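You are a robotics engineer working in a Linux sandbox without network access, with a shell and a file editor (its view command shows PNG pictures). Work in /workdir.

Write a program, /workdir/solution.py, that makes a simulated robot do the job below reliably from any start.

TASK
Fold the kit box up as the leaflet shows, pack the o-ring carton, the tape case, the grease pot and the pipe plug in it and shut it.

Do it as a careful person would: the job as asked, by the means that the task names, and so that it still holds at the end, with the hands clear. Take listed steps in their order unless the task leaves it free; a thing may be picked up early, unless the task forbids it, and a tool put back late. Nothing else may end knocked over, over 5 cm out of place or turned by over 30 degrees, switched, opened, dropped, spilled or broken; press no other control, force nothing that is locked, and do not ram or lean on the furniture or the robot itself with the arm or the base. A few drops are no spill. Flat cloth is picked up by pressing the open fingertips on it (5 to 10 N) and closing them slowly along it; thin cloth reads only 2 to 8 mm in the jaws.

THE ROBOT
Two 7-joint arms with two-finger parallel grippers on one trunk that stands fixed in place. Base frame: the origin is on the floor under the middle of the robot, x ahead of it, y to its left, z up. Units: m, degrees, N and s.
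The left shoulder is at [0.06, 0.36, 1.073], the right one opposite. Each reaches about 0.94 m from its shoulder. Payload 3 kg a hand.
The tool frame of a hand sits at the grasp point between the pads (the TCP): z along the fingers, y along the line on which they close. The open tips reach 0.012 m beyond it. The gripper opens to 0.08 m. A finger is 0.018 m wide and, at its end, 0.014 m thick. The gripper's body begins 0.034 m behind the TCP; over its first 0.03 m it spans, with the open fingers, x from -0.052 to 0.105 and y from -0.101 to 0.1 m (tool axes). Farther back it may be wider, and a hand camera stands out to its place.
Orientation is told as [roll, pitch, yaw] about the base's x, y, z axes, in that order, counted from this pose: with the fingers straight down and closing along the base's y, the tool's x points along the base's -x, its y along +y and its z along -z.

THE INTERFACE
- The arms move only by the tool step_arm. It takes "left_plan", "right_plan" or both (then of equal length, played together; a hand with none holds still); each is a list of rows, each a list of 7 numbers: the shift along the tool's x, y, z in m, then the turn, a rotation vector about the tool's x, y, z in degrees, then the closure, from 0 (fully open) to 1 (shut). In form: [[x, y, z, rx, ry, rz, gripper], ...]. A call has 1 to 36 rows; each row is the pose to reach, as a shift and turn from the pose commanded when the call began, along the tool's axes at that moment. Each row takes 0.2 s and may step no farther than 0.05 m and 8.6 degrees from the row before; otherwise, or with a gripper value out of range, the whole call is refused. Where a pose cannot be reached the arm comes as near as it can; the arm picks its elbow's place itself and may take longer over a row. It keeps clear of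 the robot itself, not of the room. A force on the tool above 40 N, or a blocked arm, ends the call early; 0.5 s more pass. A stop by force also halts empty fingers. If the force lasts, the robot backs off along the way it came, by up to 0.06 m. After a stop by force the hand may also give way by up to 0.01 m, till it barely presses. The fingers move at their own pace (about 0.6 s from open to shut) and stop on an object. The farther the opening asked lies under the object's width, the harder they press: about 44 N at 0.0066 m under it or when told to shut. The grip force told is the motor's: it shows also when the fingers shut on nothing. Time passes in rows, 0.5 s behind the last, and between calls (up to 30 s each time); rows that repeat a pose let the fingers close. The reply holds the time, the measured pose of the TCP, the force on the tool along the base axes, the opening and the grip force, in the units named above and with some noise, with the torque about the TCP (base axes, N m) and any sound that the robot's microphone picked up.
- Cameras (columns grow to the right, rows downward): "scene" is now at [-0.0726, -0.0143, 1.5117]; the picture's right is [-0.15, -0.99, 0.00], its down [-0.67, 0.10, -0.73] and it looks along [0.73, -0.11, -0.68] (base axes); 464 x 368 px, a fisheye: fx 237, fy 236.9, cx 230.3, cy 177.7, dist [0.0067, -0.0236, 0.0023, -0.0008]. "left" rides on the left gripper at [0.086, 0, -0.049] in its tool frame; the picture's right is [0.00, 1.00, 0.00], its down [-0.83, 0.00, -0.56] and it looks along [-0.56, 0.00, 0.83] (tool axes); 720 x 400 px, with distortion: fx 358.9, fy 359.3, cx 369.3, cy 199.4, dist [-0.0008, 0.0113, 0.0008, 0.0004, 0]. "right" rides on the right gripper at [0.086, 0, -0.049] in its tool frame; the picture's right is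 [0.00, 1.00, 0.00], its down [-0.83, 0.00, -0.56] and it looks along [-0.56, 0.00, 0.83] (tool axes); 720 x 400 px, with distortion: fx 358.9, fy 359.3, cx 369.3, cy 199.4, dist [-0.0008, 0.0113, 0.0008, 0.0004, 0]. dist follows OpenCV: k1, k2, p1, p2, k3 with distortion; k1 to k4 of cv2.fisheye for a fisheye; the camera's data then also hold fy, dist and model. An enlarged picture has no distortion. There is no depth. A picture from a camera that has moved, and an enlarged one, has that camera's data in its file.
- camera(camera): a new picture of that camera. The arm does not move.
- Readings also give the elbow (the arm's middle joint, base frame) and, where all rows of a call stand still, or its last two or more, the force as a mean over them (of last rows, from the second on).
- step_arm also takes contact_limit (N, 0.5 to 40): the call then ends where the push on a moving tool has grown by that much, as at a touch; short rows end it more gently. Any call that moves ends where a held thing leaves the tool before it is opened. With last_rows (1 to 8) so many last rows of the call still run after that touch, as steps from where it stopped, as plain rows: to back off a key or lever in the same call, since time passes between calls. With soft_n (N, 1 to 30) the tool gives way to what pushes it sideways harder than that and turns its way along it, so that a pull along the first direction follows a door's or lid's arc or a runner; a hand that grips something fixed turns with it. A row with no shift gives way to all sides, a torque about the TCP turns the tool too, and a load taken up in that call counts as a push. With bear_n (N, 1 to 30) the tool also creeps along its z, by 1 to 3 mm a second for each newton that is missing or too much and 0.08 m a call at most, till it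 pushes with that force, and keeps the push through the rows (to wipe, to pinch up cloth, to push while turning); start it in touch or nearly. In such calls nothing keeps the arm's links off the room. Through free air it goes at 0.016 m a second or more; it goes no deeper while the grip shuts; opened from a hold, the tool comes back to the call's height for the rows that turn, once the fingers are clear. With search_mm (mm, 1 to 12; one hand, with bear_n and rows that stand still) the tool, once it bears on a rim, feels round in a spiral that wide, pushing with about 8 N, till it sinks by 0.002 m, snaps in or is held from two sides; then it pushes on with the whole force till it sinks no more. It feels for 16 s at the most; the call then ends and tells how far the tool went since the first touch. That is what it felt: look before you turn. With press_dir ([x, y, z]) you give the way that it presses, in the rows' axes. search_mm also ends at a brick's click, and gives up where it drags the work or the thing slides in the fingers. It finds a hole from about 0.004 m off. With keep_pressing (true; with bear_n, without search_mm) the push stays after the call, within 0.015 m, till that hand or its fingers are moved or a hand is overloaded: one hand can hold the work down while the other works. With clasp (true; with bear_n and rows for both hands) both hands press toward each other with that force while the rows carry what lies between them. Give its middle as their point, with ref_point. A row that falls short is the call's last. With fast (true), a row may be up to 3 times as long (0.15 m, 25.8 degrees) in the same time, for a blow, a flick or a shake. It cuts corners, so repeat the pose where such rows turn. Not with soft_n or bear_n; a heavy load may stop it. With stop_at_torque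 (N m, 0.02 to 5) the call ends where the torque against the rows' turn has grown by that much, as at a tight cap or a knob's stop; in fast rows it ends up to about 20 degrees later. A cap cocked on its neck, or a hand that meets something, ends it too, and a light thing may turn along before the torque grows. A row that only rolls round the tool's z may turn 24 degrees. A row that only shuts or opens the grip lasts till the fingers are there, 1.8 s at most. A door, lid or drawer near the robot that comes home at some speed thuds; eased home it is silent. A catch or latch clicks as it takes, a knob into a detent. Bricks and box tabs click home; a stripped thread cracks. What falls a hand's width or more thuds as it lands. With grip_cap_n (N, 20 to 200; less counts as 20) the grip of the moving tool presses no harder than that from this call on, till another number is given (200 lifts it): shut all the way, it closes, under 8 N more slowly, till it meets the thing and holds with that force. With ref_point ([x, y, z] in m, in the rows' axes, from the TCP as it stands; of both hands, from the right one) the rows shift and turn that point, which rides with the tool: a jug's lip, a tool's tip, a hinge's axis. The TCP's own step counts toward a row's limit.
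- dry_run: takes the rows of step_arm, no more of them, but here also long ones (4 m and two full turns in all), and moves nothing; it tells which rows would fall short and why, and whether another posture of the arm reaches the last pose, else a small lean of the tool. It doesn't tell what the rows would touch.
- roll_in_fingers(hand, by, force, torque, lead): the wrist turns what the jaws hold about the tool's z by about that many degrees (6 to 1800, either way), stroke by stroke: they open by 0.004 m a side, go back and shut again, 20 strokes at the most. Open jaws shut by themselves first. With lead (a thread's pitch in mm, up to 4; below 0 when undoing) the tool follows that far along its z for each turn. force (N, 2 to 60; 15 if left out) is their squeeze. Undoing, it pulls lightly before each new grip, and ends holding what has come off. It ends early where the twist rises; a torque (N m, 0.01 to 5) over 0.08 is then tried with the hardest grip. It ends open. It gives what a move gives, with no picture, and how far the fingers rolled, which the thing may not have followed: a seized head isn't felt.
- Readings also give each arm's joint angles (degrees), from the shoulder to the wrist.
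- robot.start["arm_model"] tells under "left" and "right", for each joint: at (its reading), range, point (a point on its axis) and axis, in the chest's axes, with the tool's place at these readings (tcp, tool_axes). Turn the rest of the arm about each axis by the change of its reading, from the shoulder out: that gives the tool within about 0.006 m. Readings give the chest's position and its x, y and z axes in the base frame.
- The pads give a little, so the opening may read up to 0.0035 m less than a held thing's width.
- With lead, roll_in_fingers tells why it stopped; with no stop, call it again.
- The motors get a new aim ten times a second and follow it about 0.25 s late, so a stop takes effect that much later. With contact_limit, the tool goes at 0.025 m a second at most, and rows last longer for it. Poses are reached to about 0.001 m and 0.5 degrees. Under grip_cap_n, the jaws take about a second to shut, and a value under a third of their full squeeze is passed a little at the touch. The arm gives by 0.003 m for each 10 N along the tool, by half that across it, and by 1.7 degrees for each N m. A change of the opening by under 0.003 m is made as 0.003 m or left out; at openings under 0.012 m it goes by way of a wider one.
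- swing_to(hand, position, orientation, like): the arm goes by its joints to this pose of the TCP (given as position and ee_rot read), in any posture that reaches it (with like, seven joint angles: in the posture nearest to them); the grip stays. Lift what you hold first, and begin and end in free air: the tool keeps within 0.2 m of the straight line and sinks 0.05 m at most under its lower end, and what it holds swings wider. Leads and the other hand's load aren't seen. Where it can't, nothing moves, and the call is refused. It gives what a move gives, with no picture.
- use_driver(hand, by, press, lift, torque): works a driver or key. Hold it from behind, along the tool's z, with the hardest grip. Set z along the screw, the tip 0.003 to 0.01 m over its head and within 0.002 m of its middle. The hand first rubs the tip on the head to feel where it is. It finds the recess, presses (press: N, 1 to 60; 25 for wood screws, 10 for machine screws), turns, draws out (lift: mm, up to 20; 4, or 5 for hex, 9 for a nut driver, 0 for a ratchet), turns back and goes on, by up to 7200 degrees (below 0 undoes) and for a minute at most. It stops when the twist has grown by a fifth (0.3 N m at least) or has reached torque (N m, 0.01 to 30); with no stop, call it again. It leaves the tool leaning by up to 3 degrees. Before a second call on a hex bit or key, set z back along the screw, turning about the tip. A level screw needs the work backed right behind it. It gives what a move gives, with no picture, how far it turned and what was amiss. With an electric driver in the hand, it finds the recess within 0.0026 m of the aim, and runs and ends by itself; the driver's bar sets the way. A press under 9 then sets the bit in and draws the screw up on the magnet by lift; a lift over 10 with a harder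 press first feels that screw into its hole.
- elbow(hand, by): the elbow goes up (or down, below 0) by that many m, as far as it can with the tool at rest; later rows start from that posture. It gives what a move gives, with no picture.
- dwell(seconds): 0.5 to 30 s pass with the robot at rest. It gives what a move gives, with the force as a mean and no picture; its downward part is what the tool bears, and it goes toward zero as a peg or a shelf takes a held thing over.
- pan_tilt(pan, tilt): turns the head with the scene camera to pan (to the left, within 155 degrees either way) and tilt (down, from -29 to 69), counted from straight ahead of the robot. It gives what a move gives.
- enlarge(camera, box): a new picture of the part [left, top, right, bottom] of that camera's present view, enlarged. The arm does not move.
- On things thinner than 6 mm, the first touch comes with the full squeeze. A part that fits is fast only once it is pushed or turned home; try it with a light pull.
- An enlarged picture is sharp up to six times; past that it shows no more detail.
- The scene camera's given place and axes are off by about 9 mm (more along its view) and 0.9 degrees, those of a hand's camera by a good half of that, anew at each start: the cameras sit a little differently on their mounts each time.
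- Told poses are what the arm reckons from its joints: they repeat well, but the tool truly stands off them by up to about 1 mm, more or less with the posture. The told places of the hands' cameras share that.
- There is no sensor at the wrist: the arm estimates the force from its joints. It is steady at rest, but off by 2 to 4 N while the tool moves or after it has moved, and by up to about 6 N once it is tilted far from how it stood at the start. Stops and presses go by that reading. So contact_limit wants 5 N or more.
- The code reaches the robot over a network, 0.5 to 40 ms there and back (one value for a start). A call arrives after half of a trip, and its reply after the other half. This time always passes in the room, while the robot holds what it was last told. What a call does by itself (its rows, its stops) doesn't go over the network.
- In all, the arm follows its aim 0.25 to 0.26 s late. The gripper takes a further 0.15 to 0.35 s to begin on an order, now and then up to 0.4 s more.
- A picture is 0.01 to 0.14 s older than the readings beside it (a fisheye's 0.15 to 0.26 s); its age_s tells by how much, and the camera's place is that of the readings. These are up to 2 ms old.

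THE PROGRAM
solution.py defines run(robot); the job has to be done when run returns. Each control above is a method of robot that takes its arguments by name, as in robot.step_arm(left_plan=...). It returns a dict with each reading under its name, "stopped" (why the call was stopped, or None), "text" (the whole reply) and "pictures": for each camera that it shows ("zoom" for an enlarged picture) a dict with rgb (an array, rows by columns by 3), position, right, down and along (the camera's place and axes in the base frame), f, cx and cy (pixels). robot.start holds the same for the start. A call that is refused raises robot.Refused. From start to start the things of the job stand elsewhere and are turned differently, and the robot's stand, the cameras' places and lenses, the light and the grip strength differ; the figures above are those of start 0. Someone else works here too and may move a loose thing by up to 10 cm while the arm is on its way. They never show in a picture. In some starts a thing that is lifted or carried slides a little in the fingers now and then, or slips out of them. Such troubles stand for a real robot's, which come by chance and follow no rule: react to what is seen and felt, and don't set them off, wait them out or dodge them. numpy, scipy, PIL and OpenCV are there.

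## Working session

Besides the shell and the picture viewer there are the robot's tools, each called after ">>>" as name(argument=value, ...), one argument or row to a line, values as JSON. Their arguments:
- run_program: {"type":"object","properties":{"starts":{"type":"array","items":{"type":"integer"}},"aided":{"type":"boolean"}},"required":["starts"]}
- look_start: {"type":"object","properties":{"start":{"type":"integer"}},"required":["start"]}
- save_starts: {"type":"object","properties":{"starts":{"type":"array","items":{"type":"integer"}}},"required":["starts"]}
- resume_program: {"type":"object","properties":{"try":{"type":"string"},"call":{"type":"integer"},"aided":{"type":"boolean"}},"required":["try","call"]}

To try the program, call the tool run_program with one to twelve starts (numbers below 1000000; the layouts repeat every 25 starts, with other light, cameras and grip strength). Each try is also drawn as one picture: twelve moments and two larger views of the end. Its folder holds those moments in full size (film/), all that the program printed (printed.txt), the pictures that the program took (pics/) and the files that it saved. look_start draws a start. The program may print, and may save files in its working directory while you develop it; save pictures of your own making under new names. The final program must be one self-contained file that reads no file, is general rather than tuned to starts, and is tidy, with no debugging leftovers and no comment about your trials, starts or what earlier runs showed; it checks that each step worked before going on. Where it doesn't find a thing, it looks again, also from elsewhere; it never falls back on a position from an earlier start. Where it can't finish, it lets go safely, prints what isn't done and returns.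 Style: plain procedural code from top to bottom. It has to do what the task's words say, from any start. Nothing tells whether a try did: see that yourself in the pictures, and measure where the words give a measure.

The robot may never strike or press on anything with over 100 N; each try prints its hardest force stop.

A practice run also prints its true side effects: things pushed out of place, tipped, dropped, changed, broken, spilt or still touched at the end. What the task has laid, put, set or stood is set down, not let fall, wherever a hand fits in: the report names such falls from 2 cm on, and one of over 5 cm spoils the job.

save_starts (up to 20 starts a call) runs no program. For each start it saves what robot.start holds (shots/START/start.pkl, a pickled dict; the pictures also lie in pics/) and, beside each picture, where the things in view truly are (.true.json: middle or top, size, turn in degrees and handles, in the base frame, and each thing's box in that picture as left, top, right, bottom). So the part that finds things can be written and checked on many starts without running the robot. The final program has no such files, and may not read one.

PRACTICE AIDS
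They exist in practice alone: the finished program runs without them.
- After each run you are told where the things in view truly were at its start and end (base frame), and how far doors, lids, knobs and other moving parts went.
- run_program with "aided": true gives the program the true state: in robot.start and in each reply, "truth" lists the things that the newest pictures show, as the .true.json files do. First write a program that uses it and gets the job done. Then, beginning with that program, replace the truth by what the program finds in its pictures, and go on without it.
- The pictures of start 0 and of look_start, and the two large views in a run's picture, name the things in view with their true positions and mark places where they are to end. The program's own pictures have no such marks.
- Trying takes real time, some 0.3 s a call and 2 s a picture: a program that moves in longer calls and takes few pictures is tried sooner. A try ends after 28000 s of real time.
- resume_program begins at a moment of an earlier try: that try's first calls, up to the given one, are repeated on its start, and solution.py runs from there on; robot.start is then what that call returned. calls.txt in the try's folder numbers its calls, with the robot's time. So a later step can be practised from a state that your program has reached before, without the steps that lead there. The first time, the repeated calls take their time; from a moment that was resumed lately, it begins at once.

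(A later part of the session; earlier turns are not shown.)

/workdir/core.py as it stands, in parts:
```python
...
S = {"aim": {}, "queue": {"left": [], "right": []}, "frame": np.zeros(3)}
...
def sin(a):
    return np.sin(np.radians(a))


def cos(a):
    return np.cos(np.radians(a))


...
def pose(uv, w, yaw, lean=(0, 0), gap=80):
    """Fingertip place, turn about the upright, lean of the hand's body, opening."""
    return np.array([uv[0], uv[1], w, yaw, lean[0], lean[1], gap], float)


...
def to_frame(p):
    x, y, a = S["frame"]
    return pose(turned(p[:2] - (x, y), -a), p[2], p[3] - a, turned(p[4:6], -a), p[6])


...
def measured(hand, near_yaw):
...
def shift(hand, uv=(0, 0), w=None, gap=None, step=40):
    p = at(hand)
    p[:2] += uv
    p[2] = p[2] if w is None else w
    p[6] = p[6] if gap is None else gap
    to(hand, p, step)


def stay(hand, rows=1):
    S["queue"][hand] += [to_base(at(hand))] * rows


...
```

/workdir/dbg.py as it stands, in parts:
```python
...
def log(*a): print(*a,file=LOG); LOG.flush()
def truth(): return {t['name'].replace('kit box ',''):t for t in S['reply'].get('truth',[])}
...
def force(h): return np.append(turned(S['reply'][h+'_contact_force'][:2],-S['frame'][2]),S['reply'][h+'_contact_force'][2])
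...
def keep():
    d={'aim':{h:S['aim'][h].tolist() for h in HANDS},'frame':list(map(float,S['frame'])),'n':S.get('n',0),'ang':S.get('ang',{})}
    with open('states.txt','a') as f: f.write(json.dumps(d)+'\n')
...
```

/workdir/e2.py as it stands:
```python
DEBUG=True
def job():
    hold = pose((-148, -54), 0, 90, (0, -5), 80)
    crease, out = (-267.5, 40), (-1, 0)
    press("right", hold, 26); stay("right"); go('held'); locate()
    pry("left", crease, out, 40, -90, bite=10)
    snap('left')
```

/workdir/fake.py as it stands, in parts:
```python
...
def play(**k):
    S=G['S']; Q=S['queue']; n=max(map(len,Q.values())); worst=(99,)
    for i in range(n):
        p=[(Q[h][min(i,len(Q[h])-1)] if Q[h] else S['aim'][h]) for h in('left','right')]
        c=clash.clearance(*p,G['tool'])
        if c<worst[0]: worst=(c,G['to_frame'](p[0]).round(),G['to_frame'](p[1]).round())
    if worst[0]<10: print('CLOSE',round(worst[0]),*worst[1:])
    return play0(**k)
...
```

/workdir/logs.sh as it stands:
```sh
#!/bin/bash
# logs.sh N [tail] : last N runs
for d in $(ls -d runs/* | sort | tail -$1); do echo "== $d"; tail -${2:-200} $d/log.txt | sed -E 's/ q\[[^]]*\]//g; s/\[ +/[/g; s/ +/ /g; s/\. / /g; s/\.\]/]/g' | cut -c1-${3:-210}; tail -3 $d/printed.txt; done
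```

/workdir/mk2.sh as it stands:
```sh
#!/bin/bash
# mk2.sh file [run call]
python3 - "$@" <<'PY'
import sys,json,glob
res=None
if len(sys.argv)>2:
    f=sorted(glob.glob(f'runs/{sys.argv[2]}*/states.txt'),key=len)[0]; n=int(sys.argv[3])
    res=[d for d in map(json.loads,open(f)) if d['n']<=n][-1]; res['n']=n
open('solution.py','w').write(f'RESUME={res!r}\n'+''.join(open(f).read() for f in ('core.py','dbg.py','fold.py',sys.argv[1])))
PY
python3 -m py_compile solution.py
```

>>> run_program(
  starts=[3,4,22,5,11,21],
  aided=true,
)

```text
start 3: the program ran to its end; ended at 238 s after 99 calls; force stops 0; side effects: kit box flap is still touched; kit box left side is still touched; picture: runs/052_start3/film.png
truly, at the start (base frame, m): kit box middle [0.546, -0.146, 0.761], turned 71.0 degrees; o-ring carton middle [0.79, -0.375, 0.775], turned -46.0 degrees; kit box inside top [0.545, -0.146, 0.763], turned 71.0 degrees; tape case middle [0.853, -0.443, 0.774], turned -46.0 degrees; grease pot middle [0.73, -0.433, 0.775], turned -46.0 degrees; pipe plug middle [0.794, -0.5, 0.775], turned -31.0 degrees; clear check valve middle [0.653, 0.087, 0.791], turned 21.0 degrees; kit box right back ear middle [0.487, -0.009, 0.761], turned to -0.0 degrees (shut 90.0, open 0.0); outlet union nut middle [0.675, 0.03, 0.791], turned 21.0 degrees; outlet tailpiece middle [0.682, 0.013, 0.791], turned -159.0 degrees; kit box right side middle [0.582, -0.041, 0.761], turned to -0.0 degrees (shut 90.0, open 0.0); inlet union nut middle [0.631, 0.144, 0.791], turned -159.0 degrees; inlet tailpiece middle [0.625, 0.162, 0.791], turned 21.0 degrees; kit box right lid wing middle [0.39, 0.013, 0.761], turned to 0.0 degrees (shut 90.0, open 0.0); kit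 box back wall middle [0.451, -0.114, 0.761], turned to 0.0 degrees (shut 90.0, open 0.0); kit box right front ear middle [0.679, -0.075, 0.761], turned to -0.0 degrees (shut 90.0, open 0.0)
truly, at the end (base frame, m): kit box middle [0.507, -0.165, 0.762], turned 47.0 degrees; kit box inside top [0.506, -0.164, 0.763], turned 47.0 degrees; kit box lid flap middle [0.44, -0.102, 0.965], turned to 46.0 degrees (shut 90.0, open 0.0); kit box left side middle [0.448, -0.228, 0.786], turned to 89.8 degrees (shut 90.0, open 0.0); kit box inner wall middle [0.558, -0.213, 0.786], turned to 89.5 degrees (shut 90.0, open 0.0); kit box wall top middle [0.561, -0.215, 0.81], turned to 89.6 degrees (shut 90.0, open 0.0); kit box front wall middle [0.563, -0.218, 0.786], turned to 89.4 degrees (shut 90.0, open 0.0); kit box right lid wing middle [0.504, -0.051, 0.884], turned to 93.1 degrees (shut 90.0, open 0.0); kit box lid middle [0.436, -0.098, 0.879], turned to 11.7 degrees (shut 90.0, open 0.0); kit box left back ear middle [0.413, -0.158, 0.786], turned to 88.5 degrees (shut 90.0, open 0.0); kit box left lid wing middle [0.394, -0.169, 0.884], turned to 94.8 degrees (shut 90.0, open 0.0); kit box back wall middle [0.446, -0.108, 0.785], turned to 72.5 degrees (shut 90.0, open 0.0); kit box right side middle [0.567, -0.102, 0.786], turned to 89.2 degrees (shut 90.0, open 0.0); kit box right back ear middle [0.494, -0.071, 0.786], turned to 88.3 degrees (shut 90.0, open 0.0); outlet tailpiece middle [0.682, 0.013, 0.791], turned -159.0 degrees; outlet union nut middle [0.675, 0.03, 0.791], turned 21.0 degrees
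truly, parts that move: kit box right back ear turns from 90 (shut) to 0 (open) degrees: -0 at the start, -28.6 to 88.3 on the way, 88.3 at the end; kit box right side turns from 90 (shut) to 0 (open) degrees: -0 at the start, -0 to 129.7 on the way, 89.2 at the end; kit box right lid wing turns from 90 (shut) to 0 (open) degrees: 0 at the start, 0 to 134.7 on the way, 93.1 at the end; kit box back wall turns from 90 (shut) to 0 (open) degrees: 0 at the start, -0.8 to 72.5 on the way, 72.5 at the end; kit box right front ear turns from 90 (shut) to 0 (open) degrees: -0 at the start, -30.5 to 89.9 on the way, 89.6 at the end; kit box front wall turns from 90 (shut) to 0 (open) degrees: 0 at the start, 0 to 90.4 on the way, 89.4 at the end; kit box lid turns from 90 (shut) to 0 (open) degrees: -0 at the start, -0.1 to 11.7 on the way, 11.7 at the end; kit box wall top turns from 90 (shut) to 0 (open) degrees: 0 at the start, 0 to 97.8 on the way, 89.6 at the end

start 4: the program ran to its end; ended at 147 s after 59 calls; force stops 0; side effects: none; picture: runs/052_start4/film.png
truly, at the start (base frame, m): kit box middle [0.643, -0.054, 0.761], turned 45.0 degrees; o-ring carton middle [0.888, -0.222, 0.775], turned -45.0 degrees; kit box inside top [0.641, -0.053, 0.763], turned 45.0 degrees; tape case middle [0.952, -0.289, 0.774], turned -45.0 degrees; grease pot middle [0.829, -0.282, 0.775], turned -45.0 degrees; pipe plug middle [0.895, -0.347, 0.775], turned -30.0 degrees; kit box right lid wing middle [0.572, 0.157, 0.761], turned to 0.0 degrees (shut 90.0, open 0.0); kit box lid middle [0.504, 0.084, 0.761], turned to -0.0 degrees (shut 90.0, open 0.0); kit box lid flap middle [0.439, 0.149, 0.761], turned to 0.0 degrees (shut 90.0, open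 0.0); kit box right back ear middle [0.65, 0.095, 0.761], turned to -0.0 degrees (shut 90.0, open 0.0); kit box back wall middle [0.571, 0.017, 0.761], turned to 0.0 degrees (shut 90.0, open 0.0); kit box left lid wing middle [0.431, 0.015, 0.761], turned to 0.0 degrees (shut 90.0, open 0.0); clear check valve middle [0.724, 0.229, 0.791], turned 21.0 degrees; outlet union nut middle [0.746, 0.172, 0.791], turned 21.0 degrees; outlet tailpiece middle [0.753, 0.154, 0.791], turned -159.0 degrees; inlet union nut middle [0.702, 0.286, 0.791], turned -159.0 degrees
truly, at the end (base frame, m): kit box middle [0.617, -0.059, 0.762], turned 46.0 degrees; o-ring carton middle [0.888, -0.222, 0.775], turned -45.0 degrees; kit box inside top [0.616, -0.058, 0.763], turned 46.0 degrees; grease pot middle [0.829, -0.282, 0.775], turned -45.0 degrees; kit box wall top middle [0.67, -0.11, 0.811], turned to 69.9 degrees (shut 90.0, open 0.0); kit box left front ear middle [0.63, -0.152, 0.786], turned to 89.6 degrees (shut 90.0, open 0.0); kit box inner wall middle [0.667, -0.108, 0.788], turned to 108.4 degrees (shut 90.0, open 0.0); kit box front wall middle [0.672, -0.113, 0.786], turned to 89.7 degrees (shut 90.0, open 0.0); kit box left side middle [0.557, -0.122, 0.786], turned to 88.7 degrees (shut 90.0, open 0.0); kit box right lid wing middle [0.543, 0.151, 0.762], turned to 0.3 degrees (shut 90.0, open 0.0); kit box right front ear middle [0.71, -0.069, 0.786], turned to 89.6 degrees (shut 90.0, open 0.0); kit box lid middle [0.476, 0.077, 0.761], turned to 0.0 degrees (shut 90.0, open 0.0); kit box lid flap middle [0.411, 0.14, 0.762], turned to 0.1 degrees (shut 90.0, open 0.0); kit box right back ear middle [0.604, 0.036, 0.786], turned to 84.5 degrees (shut 90.0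, open 0.0); kit box left back ear middle [0.521, -0.05, 0.786], turned to 85.0 degrees (shut 90.0, open 0.0); kit box right side middle [0.677, 0.003, 0.786], turned to 89.4 degrees (shut 90.0, open 0.0)
truly, parts that move: kit box right lid wing turns from 90 (shut) to 0 (open) degrees: 0 at the start, 0 to 0.3 on the way, 0.3 at the end; kit box lid turns from 90 (shut) to 0 (open) degrees: -0 at the start, -0.1 to 0.2 on the way, 0 at the end; kit box lid flap turns from 90 (shut) to 0 (open) degrees: 0 at the start, 0 to 0.1 on the way, 0.1 at the end; kit box right back ear turns from 90 (shut) to 0 (open) degrees: -0 at the start, -28.6 to 85.1 on the way, 84.5 at the end; kit box back wall turns from 90 (shut) to 0 (open) degrees: 0 at the start, -0.6 to 6.8 on the way, -0.6 at the end; kit box left lid wing turns from 90 (shut) to 0 (open) degrees: 0 at the start, 0 to 0.1 on the way, 0.1 at the end; kit box front wall turns from 90 (shut) to 0 (open) degrees: 0 at the start, 0 to 90.4 on the way, 89.7 at the end; kit box wall top turns from 90 (shut) to 0 (open) degrees: 0 at the start, 0 to 97.9 on the way, 69.9 at the end

start 22: the program ran to its end; ended at 228 s after 95 calls; force stops 0; side effects: kit box flap is still touched; kit box left side is still touched; picture: runs/052_start22/film.png
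truly, at the start (base frame, m): kit box middle [0.541, -0.153, 0.761], turned 44.0 degrees; o-ring carton middle [0.706, -0.42, 0.775], turned 51.0 degrees; kit box inside top [0.54, -0.152, 0.763], turned 44.0 degrees; tape case middle [0.767, -0.35, 0.774], turned 51.0 degrees; grease pot middle [0.771, -0.474, 0.775], turned 51.0 degrees; pipe plug middle [0.83, -0.402, 0.775], turned 66.0 degrees; kit box right lid wing middle [0.475, 0.06, 0.761], turned to 0.0 degrees (shut 90.0, open 0.0); kit box right back ear middle [0.551, -0.004, 0.761], turned to -0.0 degrees (shut 90.0, open 0.0); kit box back wall middle [0.471, -0.081, 0.761], turned to 0.0 degrees (shut 90.0, open 0.0); kit box lid middle [0.405, -0.012, 0.761], turned to -0.0 degrees (shut 90.0, open 0.0); clear check valve middle [0.653, 0.087, 0.791], turned 21.0 degrees; kit box lid flap middle [0.342, 0.054, 0.761], turned to 0.0 degrees (shut 90.0, open 0.0); kit box right side middle [0.621, -0.076, 0.761], turned to -0.0 degrees (shut 90.0, open 0.0); outlet union nut middle [0.675, 0.03, 0.791], turned 21.0 degrees; outlet tailpiece middle [0.682, 0.013, 0.791], turned -159.0 degrees; kit box left lid wing middle [0.331, -0.079, 0.761], turned to 0.0 degrees (shut 90.0, open 0.0)
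truly, at the end (base frame, m): kit box middle [0.508, -0.164, 0.762], turned 45.0 degrees; kit box inside top [0.506, -0.163, 0.763], turned 45.0 degrees; kit box lid flap middle [0.437, -0.093, 0.963], turned to 48.8 degrees (shut 90.0, open 0.0); kit box left side middle [0.446, -0.225, 0.786], turned to 89.9 degrees (shut 90.0, open 0.0); kit box inner wall middle [0.557, -0.213, 0.786], turned to 89.2 degrees (shut 90.0, open 0.0); kit box wall top middle [0.56, -0.216, 0.81], turned to 89.9 degrees (shut 90.0, open 0.0); kit box front wall middle [0.562, -0.218, 0.786], turned to 89.4 degrees (shut 90.0, open 0.0); kit box right lid wing middle [0.504, -0.046, 0.883], turned to 92.8 degrees (shut 90.0, open 0.0); kit box lid middle [0.435, -0.091, 0.878], turned to 12.2 degrees (shut 90.0, open 0.0); kit box left back ear middle [0.413, -0.154, 0.786], turned to 88.3 degrees (shut 90.0, open 0.0); kit box right front ear middle [0.6, -0.175, 0.786], turned to 89.6 degrees (shut 90.0, open 0.0); kit box left lid wing middle [0.39, -0.16, 0.883], turned to 95.0 degrees (shut 90.0, open 0.0); kit box back wall middle [0.447, -0.104, 0.785], turned to 69.6 degrees (shut 90.0, open 0.0); kit box right side middle [0.569, -0.102, 0.786], turned to 89.3 degrees (shut 90.0, open 0.0); kit box right back ear middle [0.497, -0.069, 0.786], turned to 88.1 degrees (shut 90.0, open 0.0); outlet union nut middle [0.675, 0.03, 0.791], turned 21.0 degrees
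truly, parts that move: kit box right lid wing turns from 90 (shut) to 0 (open) degrees: 0 at the start, 0 to 134.4 on the way, 92.8 at the end; kit box right back ear turns from 90 (shut) to 0 (open) degrees: -0 at the start, -28.4 to 88.1 on the way, 88.1 at the end; kit box back wall turns from 90 (shut) to 0 (open) degrees: 0 at the start, -0.9 to 69.6 on the way, 69.6 at the end; kit box lid turns from 90 (shut) to 0 (open) degrees: -0 at the start, -0.1 to 12.3 on the way, 12.2 at the end; kit box lid flap turns from 90 (shut) to 0 (open) degrees: 0 at the start, 0 to 85 on the way, 48.8 at the end; kit box right side turns from 90 (shut) to 0 (open) degrees: -0 at the start, -0 to 130.6 on the way, 89.3 at the end; kit box left lid wing turns from 90 (shut) to 0 (open) degrees: 0 at the start, 0 to 134 on the way, 95 at the end; kit box front wall turns from 90 (shut) to 0 (open) degrees: 0 at the start, 0 to 90.5 on the way, 89.4 at the end

start 5: the program ran to its end; ended at 145 s after 59 calls; force stops 0; side effects: none; picture: runs/052_start5/film.png
truly, at the start (base frame, m): kit box middle [0.543, -0.096, 0.761], turned 56.0 degrees; o-ring carton middle [0.826, -0.318, 0.775], turned -45.0 degrees; kit box inside top [0.541, -0.095, 0.763], turned 56.0 degrees; tape case middle [0.891, -0.385, 0.774], turned -45.0 degrees; grease pot middle [0.767, -0.378, 0.775], turned -45.0 degrees; pipe plug middle [0.833, -0.444, 0.775], turned -30.0 degrees; outlet tailpiece middle [0.717, 0.048, 0.791], turned -159.0 degrees; outlet union nut middle [0.711, 0.066, 0.791], turned 21.0 degrees; kit box right side middle [0.605, -0.005, 0.761], turned to -0.0 degrees (shut 90.0, open 0.0); clear check valve middle [0.689, 0.123, 0.791],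 turned 21.0 degrees; kit box right front ear middle [0.69, -0.063, 0.761], turned to 0.0 degrees (shut 90.0, open 0.0); kit box right back ear middle [0.523, 0.051, 0.761], turned to -0.0 degrees (shut 90.0, open 0.0); inlet union nut middle [0.667, 0.18, 0.791], turned -159.0 degrees; kit box front wall middle [0.626, -0.153, 0.761], turned to 0.0 degrees (shut 90.0, open 0.0); inlet tailpiece middle [0.66, 0.197, 0.791], turned 21.0 degrees; kit box back wall middle [0.46, -0.039, 0.761], turned to 0.0 degrees (shut 90.0, open 0.0)
truly, at the end (base frame, m): kit box middle [0.582, -0.168, 0.761], turned 47.0 degrees; o-ring carton middle [0.826, -0.318, 0.775], turned -45.0 degrees; kit box inside top [0.581, -0.167, 0.763], turned 47.0 degrees; grease pot middle [0.767, -0.378, 0.775], turned -45.0 degrees; pipe plug middle [0.833, -0.444, 0.775], turned -30.0 degrees; kit box inner wall middle [0.642, -0.224, 0.811], turned to 62.7 degrees (shut 90.0, open 0.0); kit box left front ear middle [0.597, -0.262, 0.787], turned to 86.1 degrees (shut 90.0, open 0.0); kit box wall top middle [0.659, -0.24, 0.803], turned to 53.6 degrees (shut 90.0, open 0.0); kit box front wall middle [0.649, -0.231, 0.78], turned to 51.5 degrees (shut 90.0, open 0.0); kit box left side middle [0.522, -0.232, 0.786], turned to 86.4 degrees (shut 90.0, open 0.0); kit box right lid wing middle [0.506, 0.042, 0.762], turned to 0.2 degrees (shut 90.0, open 0.0); kit box right front ear middle [0.677, -0.177, 0.787], turned to 86.0 degrees (shut 90.0, open 0.0); kit box lid middle [0.439, -0.033, 0.762], turned to -0.1 degrees (shut 90.0, open 0.0); kit box lid flap middle [0.373, 0.029, 0.762], turned to 0.1 degrees (shut 90.0, open 0.0); kit box right back ear middle [0.569, -0.071, 0.787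], turned to 84.1 degrees (shut 90.0, open 0.0); kit box left back ear middle [0.485, -0.161, 0.787], turned to 84.8 degrees (shut 90.0, open 0.0)
truly, parts that move: kit box right side turns from 90 (shut) to 0 (open) degrees: -0 at the start, -0 to 131.1 on the way, 90 at the end; kit box right front ear turns from 90 (shut) to 0 (open) degrees: 0 at the start, -30.8 to 90.1 on the way, 86 at the end; kit box right back ear turns from 90 (shut) to 0 (open) degrees: -0 at the start, -28.6 to 84.7 on the way, 84.1 at the end; kit box front wall turns from 90 (shut) to 0 (open) degrees: 0 at the start, 0 to 90.4 on the way, 51.5 at the end; kit box back wall turns from 90 (shut) to 0 (open) degrees: 0 at the start, -0.9 to 6.9 on the way, -0.9 at the end; kit box lid turns from 90 (shut) to 0 (open) degrees: -0 at the start, -0.1 to 0.1 on the way, -0.1 at the end; kit box wall top turns from 90 (shut) to 0 (open) degrees: 0 at the start, 0 to 97.8 on the way, 53.6 at the end; kit box inner wall turns from 90 (shut) to 0 (open) degrees: 0 at the start, 0 to 107.8 on the way, 62.7 at the end

start 11: the program ran to its end; ended at 154 s after 62 calls; force stops 0; side effects: none; picture: runs/052_start11/film.png
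truly, at the start (base frame, m): kit box middle [0.638, 0.001, 0.761], turned 72.0 degrees; o-ring carton middle [0.907, -0.255, 0.775], turned -132.0 degrees; kit box inside top [0.637, 0.002, 0.763], turned 72.0 degrees; tape case middle [0.842, -0.322, 0.774], turned -132.0 degrees; grease pot middle [0.845, -0.198, 0.775], turned -132.0 degrees; pipe plug middle [0.782, -0.267, 0.775], turned -117.0 degrees; kit box right back ear middle [0.577, 0.137, 0.761], turned to -0.0 degrees (shut 90.0, open 0.0); kit box right lid wing middle [0.48, 0.158, 0.761], turned to 0.0 degrees (shut 90.0, open 0.0); kit box back wall middle [0.542, 0.032, 0.761], turned to 0.0 degrees (shut 90.0, open 0.0); kit box lid middle [0.452, 0.062, 0.761], turned to -0.0 degrees (shut 90.0, open 0.0); kit box right side middle [0.673, 0.106, 0.761], turned to -0.0 degrees (shut 90.0, open 0.0); clear check valve middle [0.724, 0.229, 0.791], turned 21.0 degrees; outlet union nut middle [0.746, 0.172, 0.791], turned 21.0 degrees; outlet tailpiece middle [0.753, 0.154, 0.791], turned -159.0 degrees; kit box lid flap middle [0.365, 0.09, 0.761], turned to 0.0 degrees (shut 90.0, open 0.0); inlet union nut middle [0.702, 0.286, 0.791], turned -159.0 degrees
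truly, at the end (base frame, m): kit box middle [0.62, -0.061, 0.762], turned 48.0 degrees; kit box inside top [0.619, -0.06, 0.763], turned 48.0 degrees; tape case middle [0.842, -0.322, 0.774], turned -132.0 degrees; grease pot middle [0.845, -0.198, 0.775], turned -132.0 degrees; pipe plug middle [0.782, -0.267, 0.775], turned -117.0 degrees; kit box wall top middle [0.674, -0.111, 0.81], turned to 75.3 degrees (shut 90.0, open 0.0); kit box left front ear middle [0.635, -0.153, 0.786], turned to 89.6 degrees (shut 90.0, open 0.0); kit box inner wall middle [0.672, -0.108, 0.788], turned to 103.6 degrees (shut 90.0, open 0.0); kit box front wall middle [0.677, -0.113, 0.786], turned to 89.6 degrees (shut 90.0, open 0.0); kit box left side middle [0.561, -0.125, 0.786], turned to 88.5 degrees (shut 90.0, open 0.0); kit box right lid wing middle [0.541, 0.148, 0.762], turned to 0.6 degrees (shut 90.0, open 0.0); kit box right front ear middle [0.713, -0.068, 0.786], turned to 89.6 degrees (shut 90.0, open 0.0); kit box lid middle [0.475, 0.072, 0.761], turned to 0.3 degrees (shut 90.0, open 0.0); kit box lid flap middle [0.408, 0.133, 0.762], turned to 0.2 degrees (shut 90.0, open 0.0); kit box left back ear middle [0.523, -0.054, 0.786], turned to 84.0 degrees (shut 90.0, open 0.0); kit box right back ear middle [0.605, 0.035, 0.786], turned to 84.2 degrees (shut 90.0, open 0.0)
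truly, parts that move: kit box right back ear turns from 90 (shut) to 0 (open) degrees: -0 at the start, -28.2 to 84.9 on the way, 84.2 at the end; kit box right lid wing turns from 90 (shut) to 0 (open) degrees: 0 at the start, 0 to 0.6 on the way, 0.6 at the end; kit box back wall turns from 90 (shut) to 0 (open) degrees: 0 at the start, -0.3 to 6.9 on the way, -0 at the end; kit box lid turns from 90 (shut) to 0 (open) degrees: -0 at the start, -0 to 0.3 on the way, 0.3 at the end; kit box right side turns from 90 (shut) to 0 (open) degrees: -0 at the start, -0 to 131 on the way, 90.2 at the end; kit box lid flap turns from 90 (shut) to 0 (open) degrees: 0 at the start, 0 to 0.2 on the way, 0.2 at the end; kit box front wall turns from 90 (shut) to 0 (open) degrees: 0 at the start, 0 to 90.5 on the way, 89.6 at the end; kit box wall top turns from 90 (shut) to 0 (open) degrees: 0 at the start, 0 to 97.7 on the way, 75.3 at the end

start 21: the program ran to its end; ended at 147 s after 59 calls; force stops 0; side effects: none; picture: runs/052_start21/film.png
truly, at the start (base frame, m): kit box middle [0.631, -0.063, 0.761], turned 33.0 degrees; o-ring carton middle [0.858, -0.275, 0.775], turned -39.0 degrees; kit box inside top [0.63, -0.062, 0.763], turned 33.0 degrees; tape case middle [0.929, -0.334, 0.774], turned -39.0 degrees; grease pot middle [0.805, -0.34, 0.775], turned -39.0 degrees; pipe plug middle [0.878, -0.398, 0.775], turned -24.0 degrees; kit box left lid wing middle [0.439, 0.049, 0.761], turned to 0.0 degrees (shut 90.0, open 0.0); kit box left back ear middle [0.484, -0.039, 0.761], turned to -0.0 degrees (shut 90.0, open 0.0); kit box lid middle [0.525, 0.101, 0.761], turned to -0.0 degrees (shut 90.0, open 0.0); kit box lid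 flap middle [0.475, 0.178, 0.761], turned to 0.0 degrees (shut 90.0, open 0.0); kit box back wall middle [0.577, 0.021, 0.761], turned to 0.0 degrees (shut 90.0, open 0.0); kit box left side middle [0.538, -0.124, 0.761], turned to -0.0 degrees (shut 90.0, open 0.0); kit box right lid wing middle [0.607, 0.158, 0.761], turned to 0.0 degrees (shut 90.0, open 0.0); kit box left front ear middle [0.594, -0.21, 0.761], turned to 0.0 degrees (shut 90.0, open 0.0); kit box right back ear middle [0.67, 0.081, 0.761], turned to -0.0 degrees (shut 90.0, open 0.0); clear check valve middle [0.724, 0.158, 0.791], turned 21.0 degrees
truly, at the end (base frame, m): kit box middle [0.618, -0.13, 0.762], turned 46.0 degrees; o-ring carton middle [0.858, -0.275, 0.775], turned -39.0 degrees; kit box inside top [0.617, -0.129, 0.763], turned 46.0 degrees; grease pot middle [0.805, -0.34, 0.775], turned -39.0 degrees; kit box wall top middle [0.671, -0.182, 0.811], turned to 70.4 degrees (shut 90.0, open 0.0); kit box left front ear middle [0.63, -0.223, 0.786], turned to 89.6 degrees (shut 90.0, open 0.0); kit box inner wall middle [0.667, -0.178, 0.788], turned to 105.2 degrees (shut 90.0, open 0.0); kit box front wall middle [0.673, -0.184, 0.786], turned to 89.5 degrees (shut 90.0, open 0.0); kit box left side middle [0.557, -0.193, 0.786], turned to 88.4 degrees (shut 90.0, open 0.0); kit box right lid wing middle [0.546, 0.081, 0.762], turned to 0.3 degrees (shut 90.0, open 0.0); kit box right front ear middle [0.711, -0.14, 0.786], turned to 89.6 degrees (shut 90.0, open 0.0); kit box lid middle [0.478, 0.007, 0.761], turned to 0.0 degrees (shut 90.0, open 0.0); kit box lid flap middle [0.413, 0.071, 0.762], turned to 0.1 degrees (shut 90.0, open 0.0); kit box right back ear middle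 [0.606, -0.034, 0.786], turned to 83.7 degrees (shut 90.0, open 0.0); kit box left back ear middle [0.522, -0.12, 0.786], turned to 83.8 degrees (shut 90.0, open 0.0); kit box right side middle [0.679, -0.068, 0.786], turned to 88.4 degrees (shut 90.0, open 0.0)
truly, parts that move: kit box left lid wing turns from 90 (shut) to 0 (open) degrees: 0 at the start, 0 to 0.1 on the way, 0.1 at the end; kit box left back ear turns from 90 (shut) to 0 (open) degrees: -0 at the start, -28.8 to 84.4 on the way, 83.8 at the end; kit box lid turns from 90 (shut) to 0 (open) degrees: -0 at the start, -0 to 0.2 on the way, 0 at the end; kit box lid flap turns from 90 (shut) to 0 (open) degrees: 0 at the start, 0 to 0.1 on the way, 0.1 at the end; kit box back wall turns from 90 (shut) to 0 (open) degrees: 0 at the start, -0.6 to 6.8 on the way, -0.6 at the end; kit box left side turns from 90 (shut) to 0 (open) degrees: -0 at the start, -0 to 133 on the way, 88.4 at the end; kit box right lid wing turns from 90 (shut) to 0 (open) degrees: 0 at the start, 0 to 0.3 on the way, 0.3 at the end; kit box left front ear turns from 90 (shut) to 0 (open) degrees: 0 at the start, -26.1 to 91.8 on the way, 89.6 at the end
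```

```bash
cd /workdir; ./logs.sh 6 4 170
```

```text
== runs/052_start11
#59 seated t=146 R[73.5 -43.3 7 ] F[-4 -9 25] g14.6 | FW=89 IW=102 WT=72 box[2 1 1] y0 t0
#60 front done t=154 R[132.9 -45.2 85.3] F[2 -0 -1] g36.1 | IW=104 LS=88 WT=75 box[63 1 2] y1 t0
TROUBLE inner wall 103.6
real 383
== runs/052_start21
#56 seated t=139 R[72.9 -43.4 6.9] F[-4 -9 26] g14.3 | WT=70 box[0 1 2] y1 t0
#57 front done t=147 R[131.7 -44.8 84.9] F[1 -1 -1] g36.0 | IW=105 box[59 2 2] y1 t0
TROUBLE inner wall 105.2
real 361
== runs/052_start22
 ! 94 left hand out of reach, approached as far as the arm can: row 12 (row 12: the arm would meet the other arm; short by 0.014 m and 0.0 degrees)
#94 lifted t=228 L[-158.4 40 203 ] F[-4 -1 4] g2.8 R[-14.1 -87.5 26 ] F[0 -0 1] g2.8 | BW=70 LBE=88 lid=12 LF=49 box[-58 -1 2] y-1 t0
TROUBLE lifted
real 559
== runs/052_start3
 ! 98 left hand out of reach, approached as far as the arm can: row 12 (row 12: the arm would meet the other arm; short by 0.005 m and 0.0 degrees)
#98 lifted t=238 L[-150.7 40 205.4] F[-2 0 3] g2.9 R[-14 -87.3 25.8] F[3 -1 -0] g2.9 | LBE=88 lid=12 LF=46 box[-59 -1 2] y0 t0
TROUBLE lifted
real 579
== runs/052_start4
#56 seated t=140 R[73.7 -43.9 7 ] F[-1 -9 26] g14.0 | IW=108 WT=70 box[2 3 2] y0 t0
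#57 front done t=147 R[132.8 -45.6 83.9] F[-1 -1 -1] g36.1 | LS=89 box[59 2 2] y0 t0
TROUBLE inner wall 108.4
real 360
== runs/052_start5
#56 seated t=137 R[73.9 -44 7.7] F[-4 -8 30] g14.1 | WT=70 box[1 2 2] y0 t1
#57 front done t=144 R[133 -45.9 84.7] F[1 -1 -0] g36.3 | FW=52 IW=63 LFE=86 LS=86 RFE=86 WT=54 box[60 -1 1] y0 t0
TROUBLE inner wall 62.7
real 352
```

```bash
cd /workdir && for s in 3 22 4 5 11 21; do echo == $s; grep -E "straddle|pinch|seated|heard" runs/052_start$s/log.txt | sed -E 's/ q\[[^]]*\]//g; s/\[ +/[/g; s/ +/ /g; s/L\[[^]]*\] F\[[^]]*\] g[0-9.]+//'| cut -c1-200; done; tail -12 runs/052_start3/log.txt | cut -c1-200; cat runs/052_start4/calls.txt | sed -n 50,60p | cut -c1-200
```

```text
== 3
#57 straddle t=134 R[70.3 -44.3 8.3] F[0. -1. 3.] g36.5 | FW=90 IW=58 LFE=91 LS=90 RS=90 WT=98 box[1. 0. 2.] y1 t0
#58 pinch t=138  R[72.6 -45.5 10.1] F[2. 1. 2.] g18.7 | FW=89 IW=88 LFE=90 LS=88 WT=80 box[4. 0. 3.] y-0 t1
#59 pinch t=143 R[72.6 -45.5 10. ] F[2. 1. 1.] g9.4 | FW=90 IW=107 WT=73 box[-0. 0. 2.] y-0 t0
 ! 60 heard: click, click
#60 seated t=147 R[73.8 -44.4 4.7] F[-2. -6. 25.] g14.4 | IW=88 LS=89 WT=91 box[1. 0. 2.] y-0 t1
== 22
#54 straddle t=129 R[69.9 -44.8 9.1] F[-2. 1. 5.] g36.4 | FW=90 IW=58 LFE=91 LS=90 RFE=91 WT=98 box[1. 0. 2.] y0 t0
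#55 pinch t=133  R[72.4 -45.7 9.9] F[-0. 2. 1.] g9.2 | FW=90 IW=107 LFE=90 LS=88 RFE=90 RS=88 WT=73 box[-1. 2. 3.] y0 t0
 ! 56 heard: click, click
#56 seated t=137 R[73.2 -44.5 5.6] F[-4. -6. 28.] g14.0 | IW=88 LS=89 RS=89 WT=91 box[1. 2. 2.] y0 t1
== 4
#54 straddle t=131 R[70.1 -44.2 9.1] F[-3. -0. 5.] g36.4 | FW=90 IW=58 LFE=92 LS=91 RS=90 WT=98 box[1. 0. 2.] y0 t0
#55 pinch t=136  R[73.1 -45.6 9.2] F[-0. 0. 1.] g9.0 | IW=109 LFE=90 LS=90 RS=90 WT=71 box[-0. 0. 4.] y0 t0
#56 seated t=140 R[73.7 -43.9 7. ] F[-1. -9. 26.] g14.0 | IW=108 WT=70 box[2. 3. 2.] y0 t0
== 5
#54 straddle t=128 R[70. -44.6 8.4] F[-1. -1. 5.] g36.3 | FW=90 IW=58 LFE=92 LS=90 RFE=90 WT=98 box[1. 0. 2.] y0 t0
#55 pinch t=133  R[72.4 -45.3 9.4] F[-0. -0. -0.] g9.0 | IW=108 LFE=90 LS=88 WT=72 box[-1. 1. 3.] y0 t0
#56 seated t=137 R[73.9 -44. 7.7] F[-4. -8. 30.] g14.1 | WT=70 box[1. 2. 2.] y0 t1
== 11
#57 straddle t=133 R[70.8 -44.5 8.2] F[-1. 1. 1.] g36.3 | FW=90 IW=57 LFE=92 LS=91 RFE=91 RS=90 WT=98 box[2. 0. 2.] y0 t0
#58 pinch t=138  R[73.1 -45.3 10. ] F[1. -0. -1.] g9.1 | IW=110 LFE=90 LS=90 RFE=90 WT=70 box[-0. 0. 4.] y0 t0
#59 seated t=146 R[73.5 -43.3 7. ] F[-4. -9. 25.] g14.6 | FW=89 IW=102 WT=72 box[2. 1. 1.] y0 t0
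== 21
#54 straddle t=130 R[69.4 -44.7 9.1] F[-4. 2. 4.] g36.4 | FW=90 IW=57 LFE=92 LS=91 RFE=91 RS=90 WT=98 box[2. 0. 2.] y1 t0
#55 pinch t=135  R[71.8 -45.2 10. ] F[-0. -0. -2.] g9.1 | IW=107 LFE=90 LS=88 RFE=90 WT=73 box[-1. 0. 3.] y-0 t0
#56 seated t=139 R[72.9 -43.4 6.9] F[-4. -9. 26.] g14.3 | WT=70 box[0. 1. 2.] y1 t0
#76 held t=187 L[-228.1   44.5    5.6] F[-5.  0. 21.] g40.1 q[ 41 -18  21 -83] |  box[0. 0. 2.] y-0 t0
#80 done t=210 L[-228.1   45.7   84.9] F[-0. -1. -0.] g40.1 q[ 55 -10  29 -86] R[-182.6 -111.7   85. ] F[2. 0. 0.] g0.0 q[  0  11   8 -21] | LLW=95 box[1. 2. 2.] y-0 t0
#83 above t=211 L[-273.7   40.    85.4] F[-0.  0. -0.] g79.9 q[ 46 -23  25 -67] R[-147.5  -54.1   84.8] F[ 1. -1.  2.] g79.7 q[  0   5  16 -20] |  box[0. 0. 2.] y-0 t0
#86 held t=214 R[-148.   -53.9    3.4] F[ 0. -6. 19.] g79.7 q[  3   9   2 -24] |  box[0. 0. 2.] y-0 t0
#89 flap pried t=223 L[-248.5   40.4   31. ] F[-10.   2.   6.] g79.9 q[ 34 -37  24 -58] R[-145.   -52.8    3.3] F[ 8. -5. 26.] g79.7 q[  3  10   1 -24] | LF=50 box[ 5. -3.  2.] y-1 t0
#91 flap done t=228 L[-241.8   39.9   84.8] F[ 1. -2.  1.] g79.9 q[ 42 -28  29 -66] R[-151.5  -55.1   84.3] F[ 2. -1. -1.] g79.7 q[  0   5  15 -20] | LF=79 box[-1.  0.  2.] y0 t0
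#94 back t=231 L[-269.7   40.    85.4] F[-0. -0.  0.] g43.9 q[ 44 -26  22 -66] R[ 44.6 -86.9  84.5] F[ 1. -2.  1.] g36.2 q[  -4   19   45 -149] |  box[ 1. -0.  2.] y-0 t0
#97 flap held t=235 L[-269.9   40.1   21.3] F[ 0. -0.  1.] g2.9 q[ 28 -44  16 -53] R[ 45.1 -86.8  25.7] F[ 1. -2.  1.] g2.9 q[  -5   24   38 -153] | LF=85 box[ 0. -0.  2.] y0 t0
   ! 98 left hand out of reach, approached as far as the arm can: row 12 (row 12: the arm would meet the other arm; short by 0.005 m and 0.0 degrees)
#98 lifted t=238 L[-150.7   40.   205.4] F[-2.  0.  3.] g2.9 q[ 38 -19 112 -74] R[-14.  -87.3  25.8] F[ 3. -1. -0.] g2.9 q[   4   23   32 -147] | LBE=88 lid=12 LF=46 box[-59.  -1.   2.] y0 t0
TROUBLE lifted
real 579
50 121.8 s camera
51 125.6 s step_arm
52 125.6 s camera
53 125.7 s camera
54 130.8 s step_arm
55 135.6 s step_arm
56 139.5 s step_arm
57 147.1 s step_arm
58 147.1 s camera
59 147.2 s enlarge
```

```bash
cd /workdir && python3 - <<'E'
s=open('e2.py').read()
open('e2.py','w').write('''DEBUG=True
def rep(tag,h='right'):
    ok=play(); r=S['reply']; T=truth(); m=to_frame(measured(h,90))
    A=[T[n]['now'] if n in T else np.nan for n in ('front wall','wall top','inner wall')]; C=np.cumsum(A)
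    tip=np.array([76.5,1.5])+sum(L*np.array([cos(c),sin(c)]) for L,c in zip((48,6.5,48.5),C))
    c=np.array(T['kit box']['centre'])*1000
    log(f"#{S['n']}",tag,'ok' if ok else 'STOP',m[:3],'gap',round(m[6],1),'ff',r['right_finger_force'],'F',force(h).round(0),A,'tab',tip.round(2).tolist(),'box',to_frame(pose(c,0,0))[:2]); keep()
def job():
    stay('right',1); rep('now')
    shift('right',gap=9.6)
    for k in range(3): stay('right',1); rep('light')
    for w in (6,3,0,-3):
        shift('right',w=w,step=2.5); stay('right',1); rep(f'bear{w}')
    shift('right',gap=14); stay('right',4); rep('open')
    shift('right',w=-5.5,step=2.5); stay('right',1); rep(f'bear')
''')
E
./mk2.sh e2.py 052_start4 55
```

```text
(no output)
```

>>> resume_program(
  try="052_start4",
  call=55,
  aided=true,
)

```text
start 4: the program ran to its end; ended at 149 s after 10 calls; force stops 0; side effects: kit box roll is still touched; picture: runs/053_start4/film.png
truly, at the start (base frame, m): kit box middle [0.643, -0.054, 0.761], turned 45.0 degrees; o-ring carton middle [0.888, -0.222, 0.775], turned -45.0 degrees; kit box inside top [0.641, -0.053, 0.763], turned 45.0 degrees; tape case middle [0.952, -0.289, 0.774], turned -45.0 degrees; grease pot middle [0.829, -0.282, 0.775], turned -45.0 degrees; pipe plug middle [0.895, -0.347, 0.775], turned -30.0 degrees; kit box right lid wing middle [0.572, 0.157, 0.761], turned to 0.0 degrees (shut 90.0, open 0.0); kit box lid middle [0.504, 0.084, 0.761], turned to -0.0 degrees (shut 90.0, open 0.0); kit box lid flap middle [0.439, 0.149, 0.761], turned to 0.0 degrees (shut 90.0, open 0.0); kit box right back ear middle [0.65, 0.095, 0.761], turned to -0.0 degrees (shut 90.0, open 0.0); kit box back wall middle [0.571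, 0.017, 0.761], turned to 0.0 degrees (shut 90.0, open 0.0); kit box left lid wing middle [0.431, 0.015, 0.761], turned to 0.0 degrees (shut 90.0, open 0.0); clear check valve middle [0.724, 0.229, 0.791], turned 21.0 degrees; outlet union nut middle [0.746, 0.172, 0.791], turned 21.0 degrees; outlet tailpiece middle [0.753, 0.154, 0.791], turned -159.0 degrees; inlet union nut middle [0.702, 0.286, 0.791], turned -159.0 degrees
truly, at the end (base frame, m): kit box middle [0.575, -0.019, 0.762], turned 46.0 degrees; o-ring carton middle [0.888, -0.222, 0.775], turned -45.0 degrees; kit box inside top [0.574, -0.018, 0.763], turned 46.0 degrees; tape case middle [0.952, -0.289, 0.774], turned -45.0 degrees; grease pot middle [0.829, -0.282, 0.775], turned -45.0 degrees; pipe plug middle [0.895, -0.347, 0.775], turned -30.0 degrees; kit box left front ear middle [0.588, -0.112, 0.786], turned to 89.6 degrees (shut 90.0, open 0.0); kit box front wall middle [0.63, -0.072, 0.786], turned to 89.7 degrees (shut 90.0, open 0.0); kit box inner wall middle [0.625, -0.067, 0.788], turned to 108.3 degrees (shut 90.0, open 0.0); kit box wall top middle [0.628, -0.07, 0.811], turned to 70.1 degrees (shut 90.0, open 0.0); kit box left side middle [0.514, -0.081, 0.786], turned to 88.3 degrees (shut 90.0, open 0.0); kit box right front ear middle [0.668, -0.028, 0.786], turned to 89.6 degrees (shut 90.0, open 0.0); kit box right back ear middle [0.563, 0.077, 0.786], turned to 84.4 degrees (shut 90.0, open 0.0); kit box right lid wing middle [0.502, 0.192, 0.762], turned to 0.3 degrees (shut 90.0, open 0.0); kit box lid middle [0.434, 0.118, 0.762], turned to 0.0 degrees (shut 90.0, open 0.0); kit box back wall middle [0.503, 0.051, 0.762], turned to -0.0 degrees (shut 90.0, open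 0.0)
truly, parts that move: kit box right lid wing turns from 90 (shut) to 0 (open) degrees: 0 at the start, 0 to 0.3 on the way, 0.3 at the end; kit box lid turns from 90 (shut) to 0 (open) degrees: -0 at the start, -0.1 to 0.2 on the way, 0 at the end; kit box lid flap turns from 90 (shut) to 0 (open) degrees: 0 at the start, 0 to 0.1 on the way, 0.1 at the end; kit box right back ear turns from 90 (shut) to 0 (open) degrees: -0 at the start, -28.6 to 85.1 on the way, 84.4 at the end; kit box back wall turns from 90 (shut) to 0 (open) degrees: 0 at the start, -0.6 to 6.8 on the way, -0 at the end; kit box left lid wing turns from 90 (shut) to 0 (open) degrees: 0 at the start, 0 to 0.1 on the way, 0.1 at the end; kit box front wall turns from 90 (shut) to 0 (open) degrees: 0 at the start, 0 to 90.4 on the way, 89.7 at the end; kit box wall top turns from 90 (shut) to 0 (open) degrees: 0 at the start, 0 to 97.9 on the way, 70.1 at the end
```

```bash
cd /workdir && ./logs.sh 1
```

```text
== runs/053_start4
#56 now ok [73.1 -46.1 9.4] gap 9.0 ff 43.2 F [-1 1 1] [89.9, 71.1, 109.1] tab [70.52, 3.12] box [-0.3 0.4]
#57 light ok [73.2 -45.9 9.8] gap 9.2 ff 17.9 F [-1 1 2] [90.0, 70.4, 109.7] tab [70.46, 3.18] box [0.4 1.1]
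#58 light ok [73.2 -45.9 9.8] gap 9.2 ff 17.9 F [-1 1 2] [90.0, 70.2, 109.9] tab [70.47, 3.2] box [0.4 1.1]
#59 light ok [73.2 -45.8 9.8] gap 9.2 ff 8.0 F [-1 1 1] [90.0, 70.4, 109.7] tab [70.46, 3.18] box [0.4 1.1]
#60 bear6 ok [73.5 -45.4 6.9] gap 10.4 ff 7.3 F [-0 -1 3] [89.8, 69.5, 108.9] tab [69.06, 3.32] box [0.4 1.1]
#61 bear3 ok [73.5 -45.4 6.9] gap 10.4 ff 7.2 F [1 -2 8] [89.9, 69.5, 108.9] tab [69.06, 3.31] box [0.4 1.1]
#62 bear0 ok [73.5 -45.2 6.9] gap 10.4 ff 7.7 F [0 -4 15] [89.9, 69.5, 109.0] tab [69.15, 3.31] box [0.4 1.1]
#63 bear-3 ok [73.6 -45.1 6.8] gap 10.4 ff 6.8 F [-1 -7 22] [89.9, 69.6, 109.0] tab [69.23, 3.29] box [0.4 1.1]
#64 open ok [74.1 -44.5 7.1] gap 14.3 ff 0.1 F [-2 -1 -0] [89.8, 69.6, 108.9] tab [69.14, 3.31] box [1.1 1.8]
#65 bear ok [74.3 -44 7 ] gap 14.3 ff 0.0 F [-2 -8 24] [89.7, 70.1, 108.3] tab [69.04, 3.27] box [1.1 1.8]
real 36
```

```bash
cd /workdir && python3 - <<'E'
s=open('e2.py').read()
s=s[:s.index('def job')]+'''def job():
    stay('right',4); play(grip_cap_n=20); rep('capped')
    for w in (3,0,-3,-5):
        shift('right',w=w,step=2.5); stay('right',1); rep(f'bear{w}')
    stay('right',6); rep('wait')
    shift('right',gap=14); stay('right',4); rep('open')
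    shift('right',w=-5.5,step=2.5); stay('right',1); rep(f'bear')
'''
open('e2.py','w').write(s)
E
./mk2.sh e2.py 052_start4 55
```

```text
(no output)
```

>>> resume_program(
  try="052_start4",
  call=55,
  aided=true,
)

```text
start 4: the program ran to its end; ended at 147 s after 8 calls; force stops 0; side effects: kit box roll is still touched; picture: runs/054_start4/film.png
truly, at the start (base frame, m): kit box middle [0.643, -0.054, 0.761], turned 45.0 degrees; o-ring carton middle [0.888, -0.222, 0.775], turned -45.0 degrees; kit box inside top [0.641, -0.053, 0.763], turned 45.0 degrees; tape case middle [0.952, -0.289, 0.774], turned -45.0 degrees; grease pot middle [0.829, -0.282, 0.775], turned -45.0 degrees; pipe plug middle [0.895, -0.347, 0.775], turned -30.0 degrees; kit box right lid wing middle [0.572, 0.157, 0.761], turned to 0.0 degrees (shut 90.0, open 0.0); kit box lid middle [0.504, 0.084, 0.761], turned to -0.0 degrees (shut 90.0, open 0.0); kit box lid flap middle [0.439, 0.149, 0.761], turned to 0.0 degrees (shut 90.0, open 0.0); kit box right back ear middle [0.65, 0.095, 0.761], turned to -0.0 degrees (shut 90.0, open 0.0); kit box back wall middle [0.571, 0.017, 0.761], turned to 0.0 degrees (shut 90.0, open 0.0); kit box left lid wing middle [0.431, 0.015, 0.761], turned to 0.0 degrees (shut 90.0, open 0.0); clear check valve middle [0.724, 0.229, 0.791], turned 21.0 degrees; outlet union nut middle [0.746, 0.172, 0.791], turned 21.0 degrees; outlet tailpiece middle [0.753, 0.154, 0.791], turned -159.0 degrees; inlet union nut middle [0.702, 0.286, 0.791], turned -159.0 degrees
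truly, at the end (base frame, m): kit box middle [0.574, -0.018, 0.762], turned 46.0 degrees; kit box inside top [0.573, -0.017, 0.763], turned 46.0 degrees; kit box left front ear middle [0.587, -0.111, 0.786], turned to 89.6 degrees (shut 90.0, open 0.0); kit box front wall middle [0.63, -0.072, 0.786], turned to 89.4 degrees (shut 90.0, open 0.0); kit box inner wall middle [0.625, -0.067, 0.786], turned to 88.5 degrees (shut 90.0, open 0.0); kit box left side middle [0.514, -0.081, 0.786], turned to 89.5 degrees (shut 90.0, open 0.0); kit box right back ear middle [0.562, 0.077, 0.787], turned to 84.6 degrees (shut 90.0, open 0.0); kit box right lid wing middle [0.501, 0.193, 0.762], turned to 0.3 degrees (shut 90.0, open 0.0); kit box lid middle [0.434, 0.119, 0.762], turned to 0.0 degrees (shut 90.0, open 0.0); kit box back wall middle [0.502, 0.052, 0.762], turned to -0.6 degrees (shut 90.0, open 0.0); kit box left back ear middle [0.479, -0.009, 0.787], turned to 85.1 degrees (shut 90.0, open 0.0); kit box right side middle [0.635, 0.044, 0.786], turned to 89.6 degrees (shut 90.0, open 0.0); kit box lid flap middle [0.368, 0.182, 0.762], turned to 0.1 degrees (shut 90.0, open 0.0); kit box left lid wing middle [0.362, 0.049, 0.762], turned to 0.1 degrees (shut 90.0, open 0.0); outlet tailpiece middle [0.753, 0.154, 0.791], turned -159.0 degrees; green goods tray middle [0.89, -0.284, 0.766], turned -45.0 degrees
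truly, parts that move: kit box right lid wing turns from 90 (shut) to 0 (open) degrees: 0 at the start, 0 to 0.3 on the way, 0.3 at the end; kit box lid turns from 90 (shut) to 0 (open) degrees: -0 at the start, -0.1 to -0 on the way, 0 at the end; kit box lid flap turns from 90 (shut) to 0 (open) degrees: 0 at the start, 0 to 0.1 on the way, 0.1 at the end; kit box right back ear turns from 90 (shut) to 0 (open) degrees: -0 at the start, -0 to 84.6 on the way, 84.6 at the end; kit box back wall turns from 90 (shut) to 0 (open) degrees: 0 at the start, -0.6 to 0 on the way, -0.6 at the end; kit box left lid wing turns from 90 (shut) to 0 (open) degrees: 0 at the start, 0 to 0.1 on the way, 0.1 at the end; kit box left front ear turns from 90 (shut) to 0 (open) degrees: 89.6 at the start, 89.6 to 89.6 on the way, 89.6 at the end; kit box front wall turns from 90 (shut) to 0 (open) degrees: 89.9 at the start, 89.4 to 89.9 on the way, 89.4 at the end
```

```bash
cd /workdir && ./logs.sh 1
```

```text
== runs/054_start4
#56 capped ok [72.9 -45.9 9.4] gap 9.2 ff 22.2 F [1 -1 0] [89.9, nan, 109.0] tab [nan, nan] box [-0.3 0.4]
#57 bear3 ok [73 -44.7 7 ] gap 9.2 ff 22.0 F [-1 -4 9] [89.9, nan, 108.7] tab [nan, nan] box [0.4 1.1]
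#58 bear0 ok [73 -44.6 7 ] gap 9.2 ff 22.3 F [-1 -6 16] [89.9, nan, 108.3] tab [nan, nan] box [0.4 1.1]
#59 bear-3 ok [73.1 -44.4 6.6] gap 9.2 ff 21.7 F [-2 -8 22] [89.8, nan, 105.3] tab [nan, nan] box [0.4 1.1]
#60 bear-5 ok [73.1 -44.5 6 ] gap 9.2 ff 22.4 F [-3 -8 24] [89.6, nan, 100.9] tab [nan, nan] box [0.4 1.1]
 ! 61 heard: click, click
#61 wait ok [73.2 -44.4 5.9] gap 9.5 ff 22.5 F [-3 -7 24] [89.7, nan, 100.2] tab [nan, nan] box [0.4 1.1]
#62 open ok [73.1 -44.5 5.8] gap 14.3 ff 0.1 F [-1 -2 0] [89.5, nan, 98.9] tab [nan, nan] box [-0.3 1.8]
#63 bear ok [73.5 -43.7 4.7] gap 14.3 ff 0.0 F [-2 -7 20] [89.4, nan, 88.5] tab [nan, nan] box [-0.3 1.8]
real 34
```

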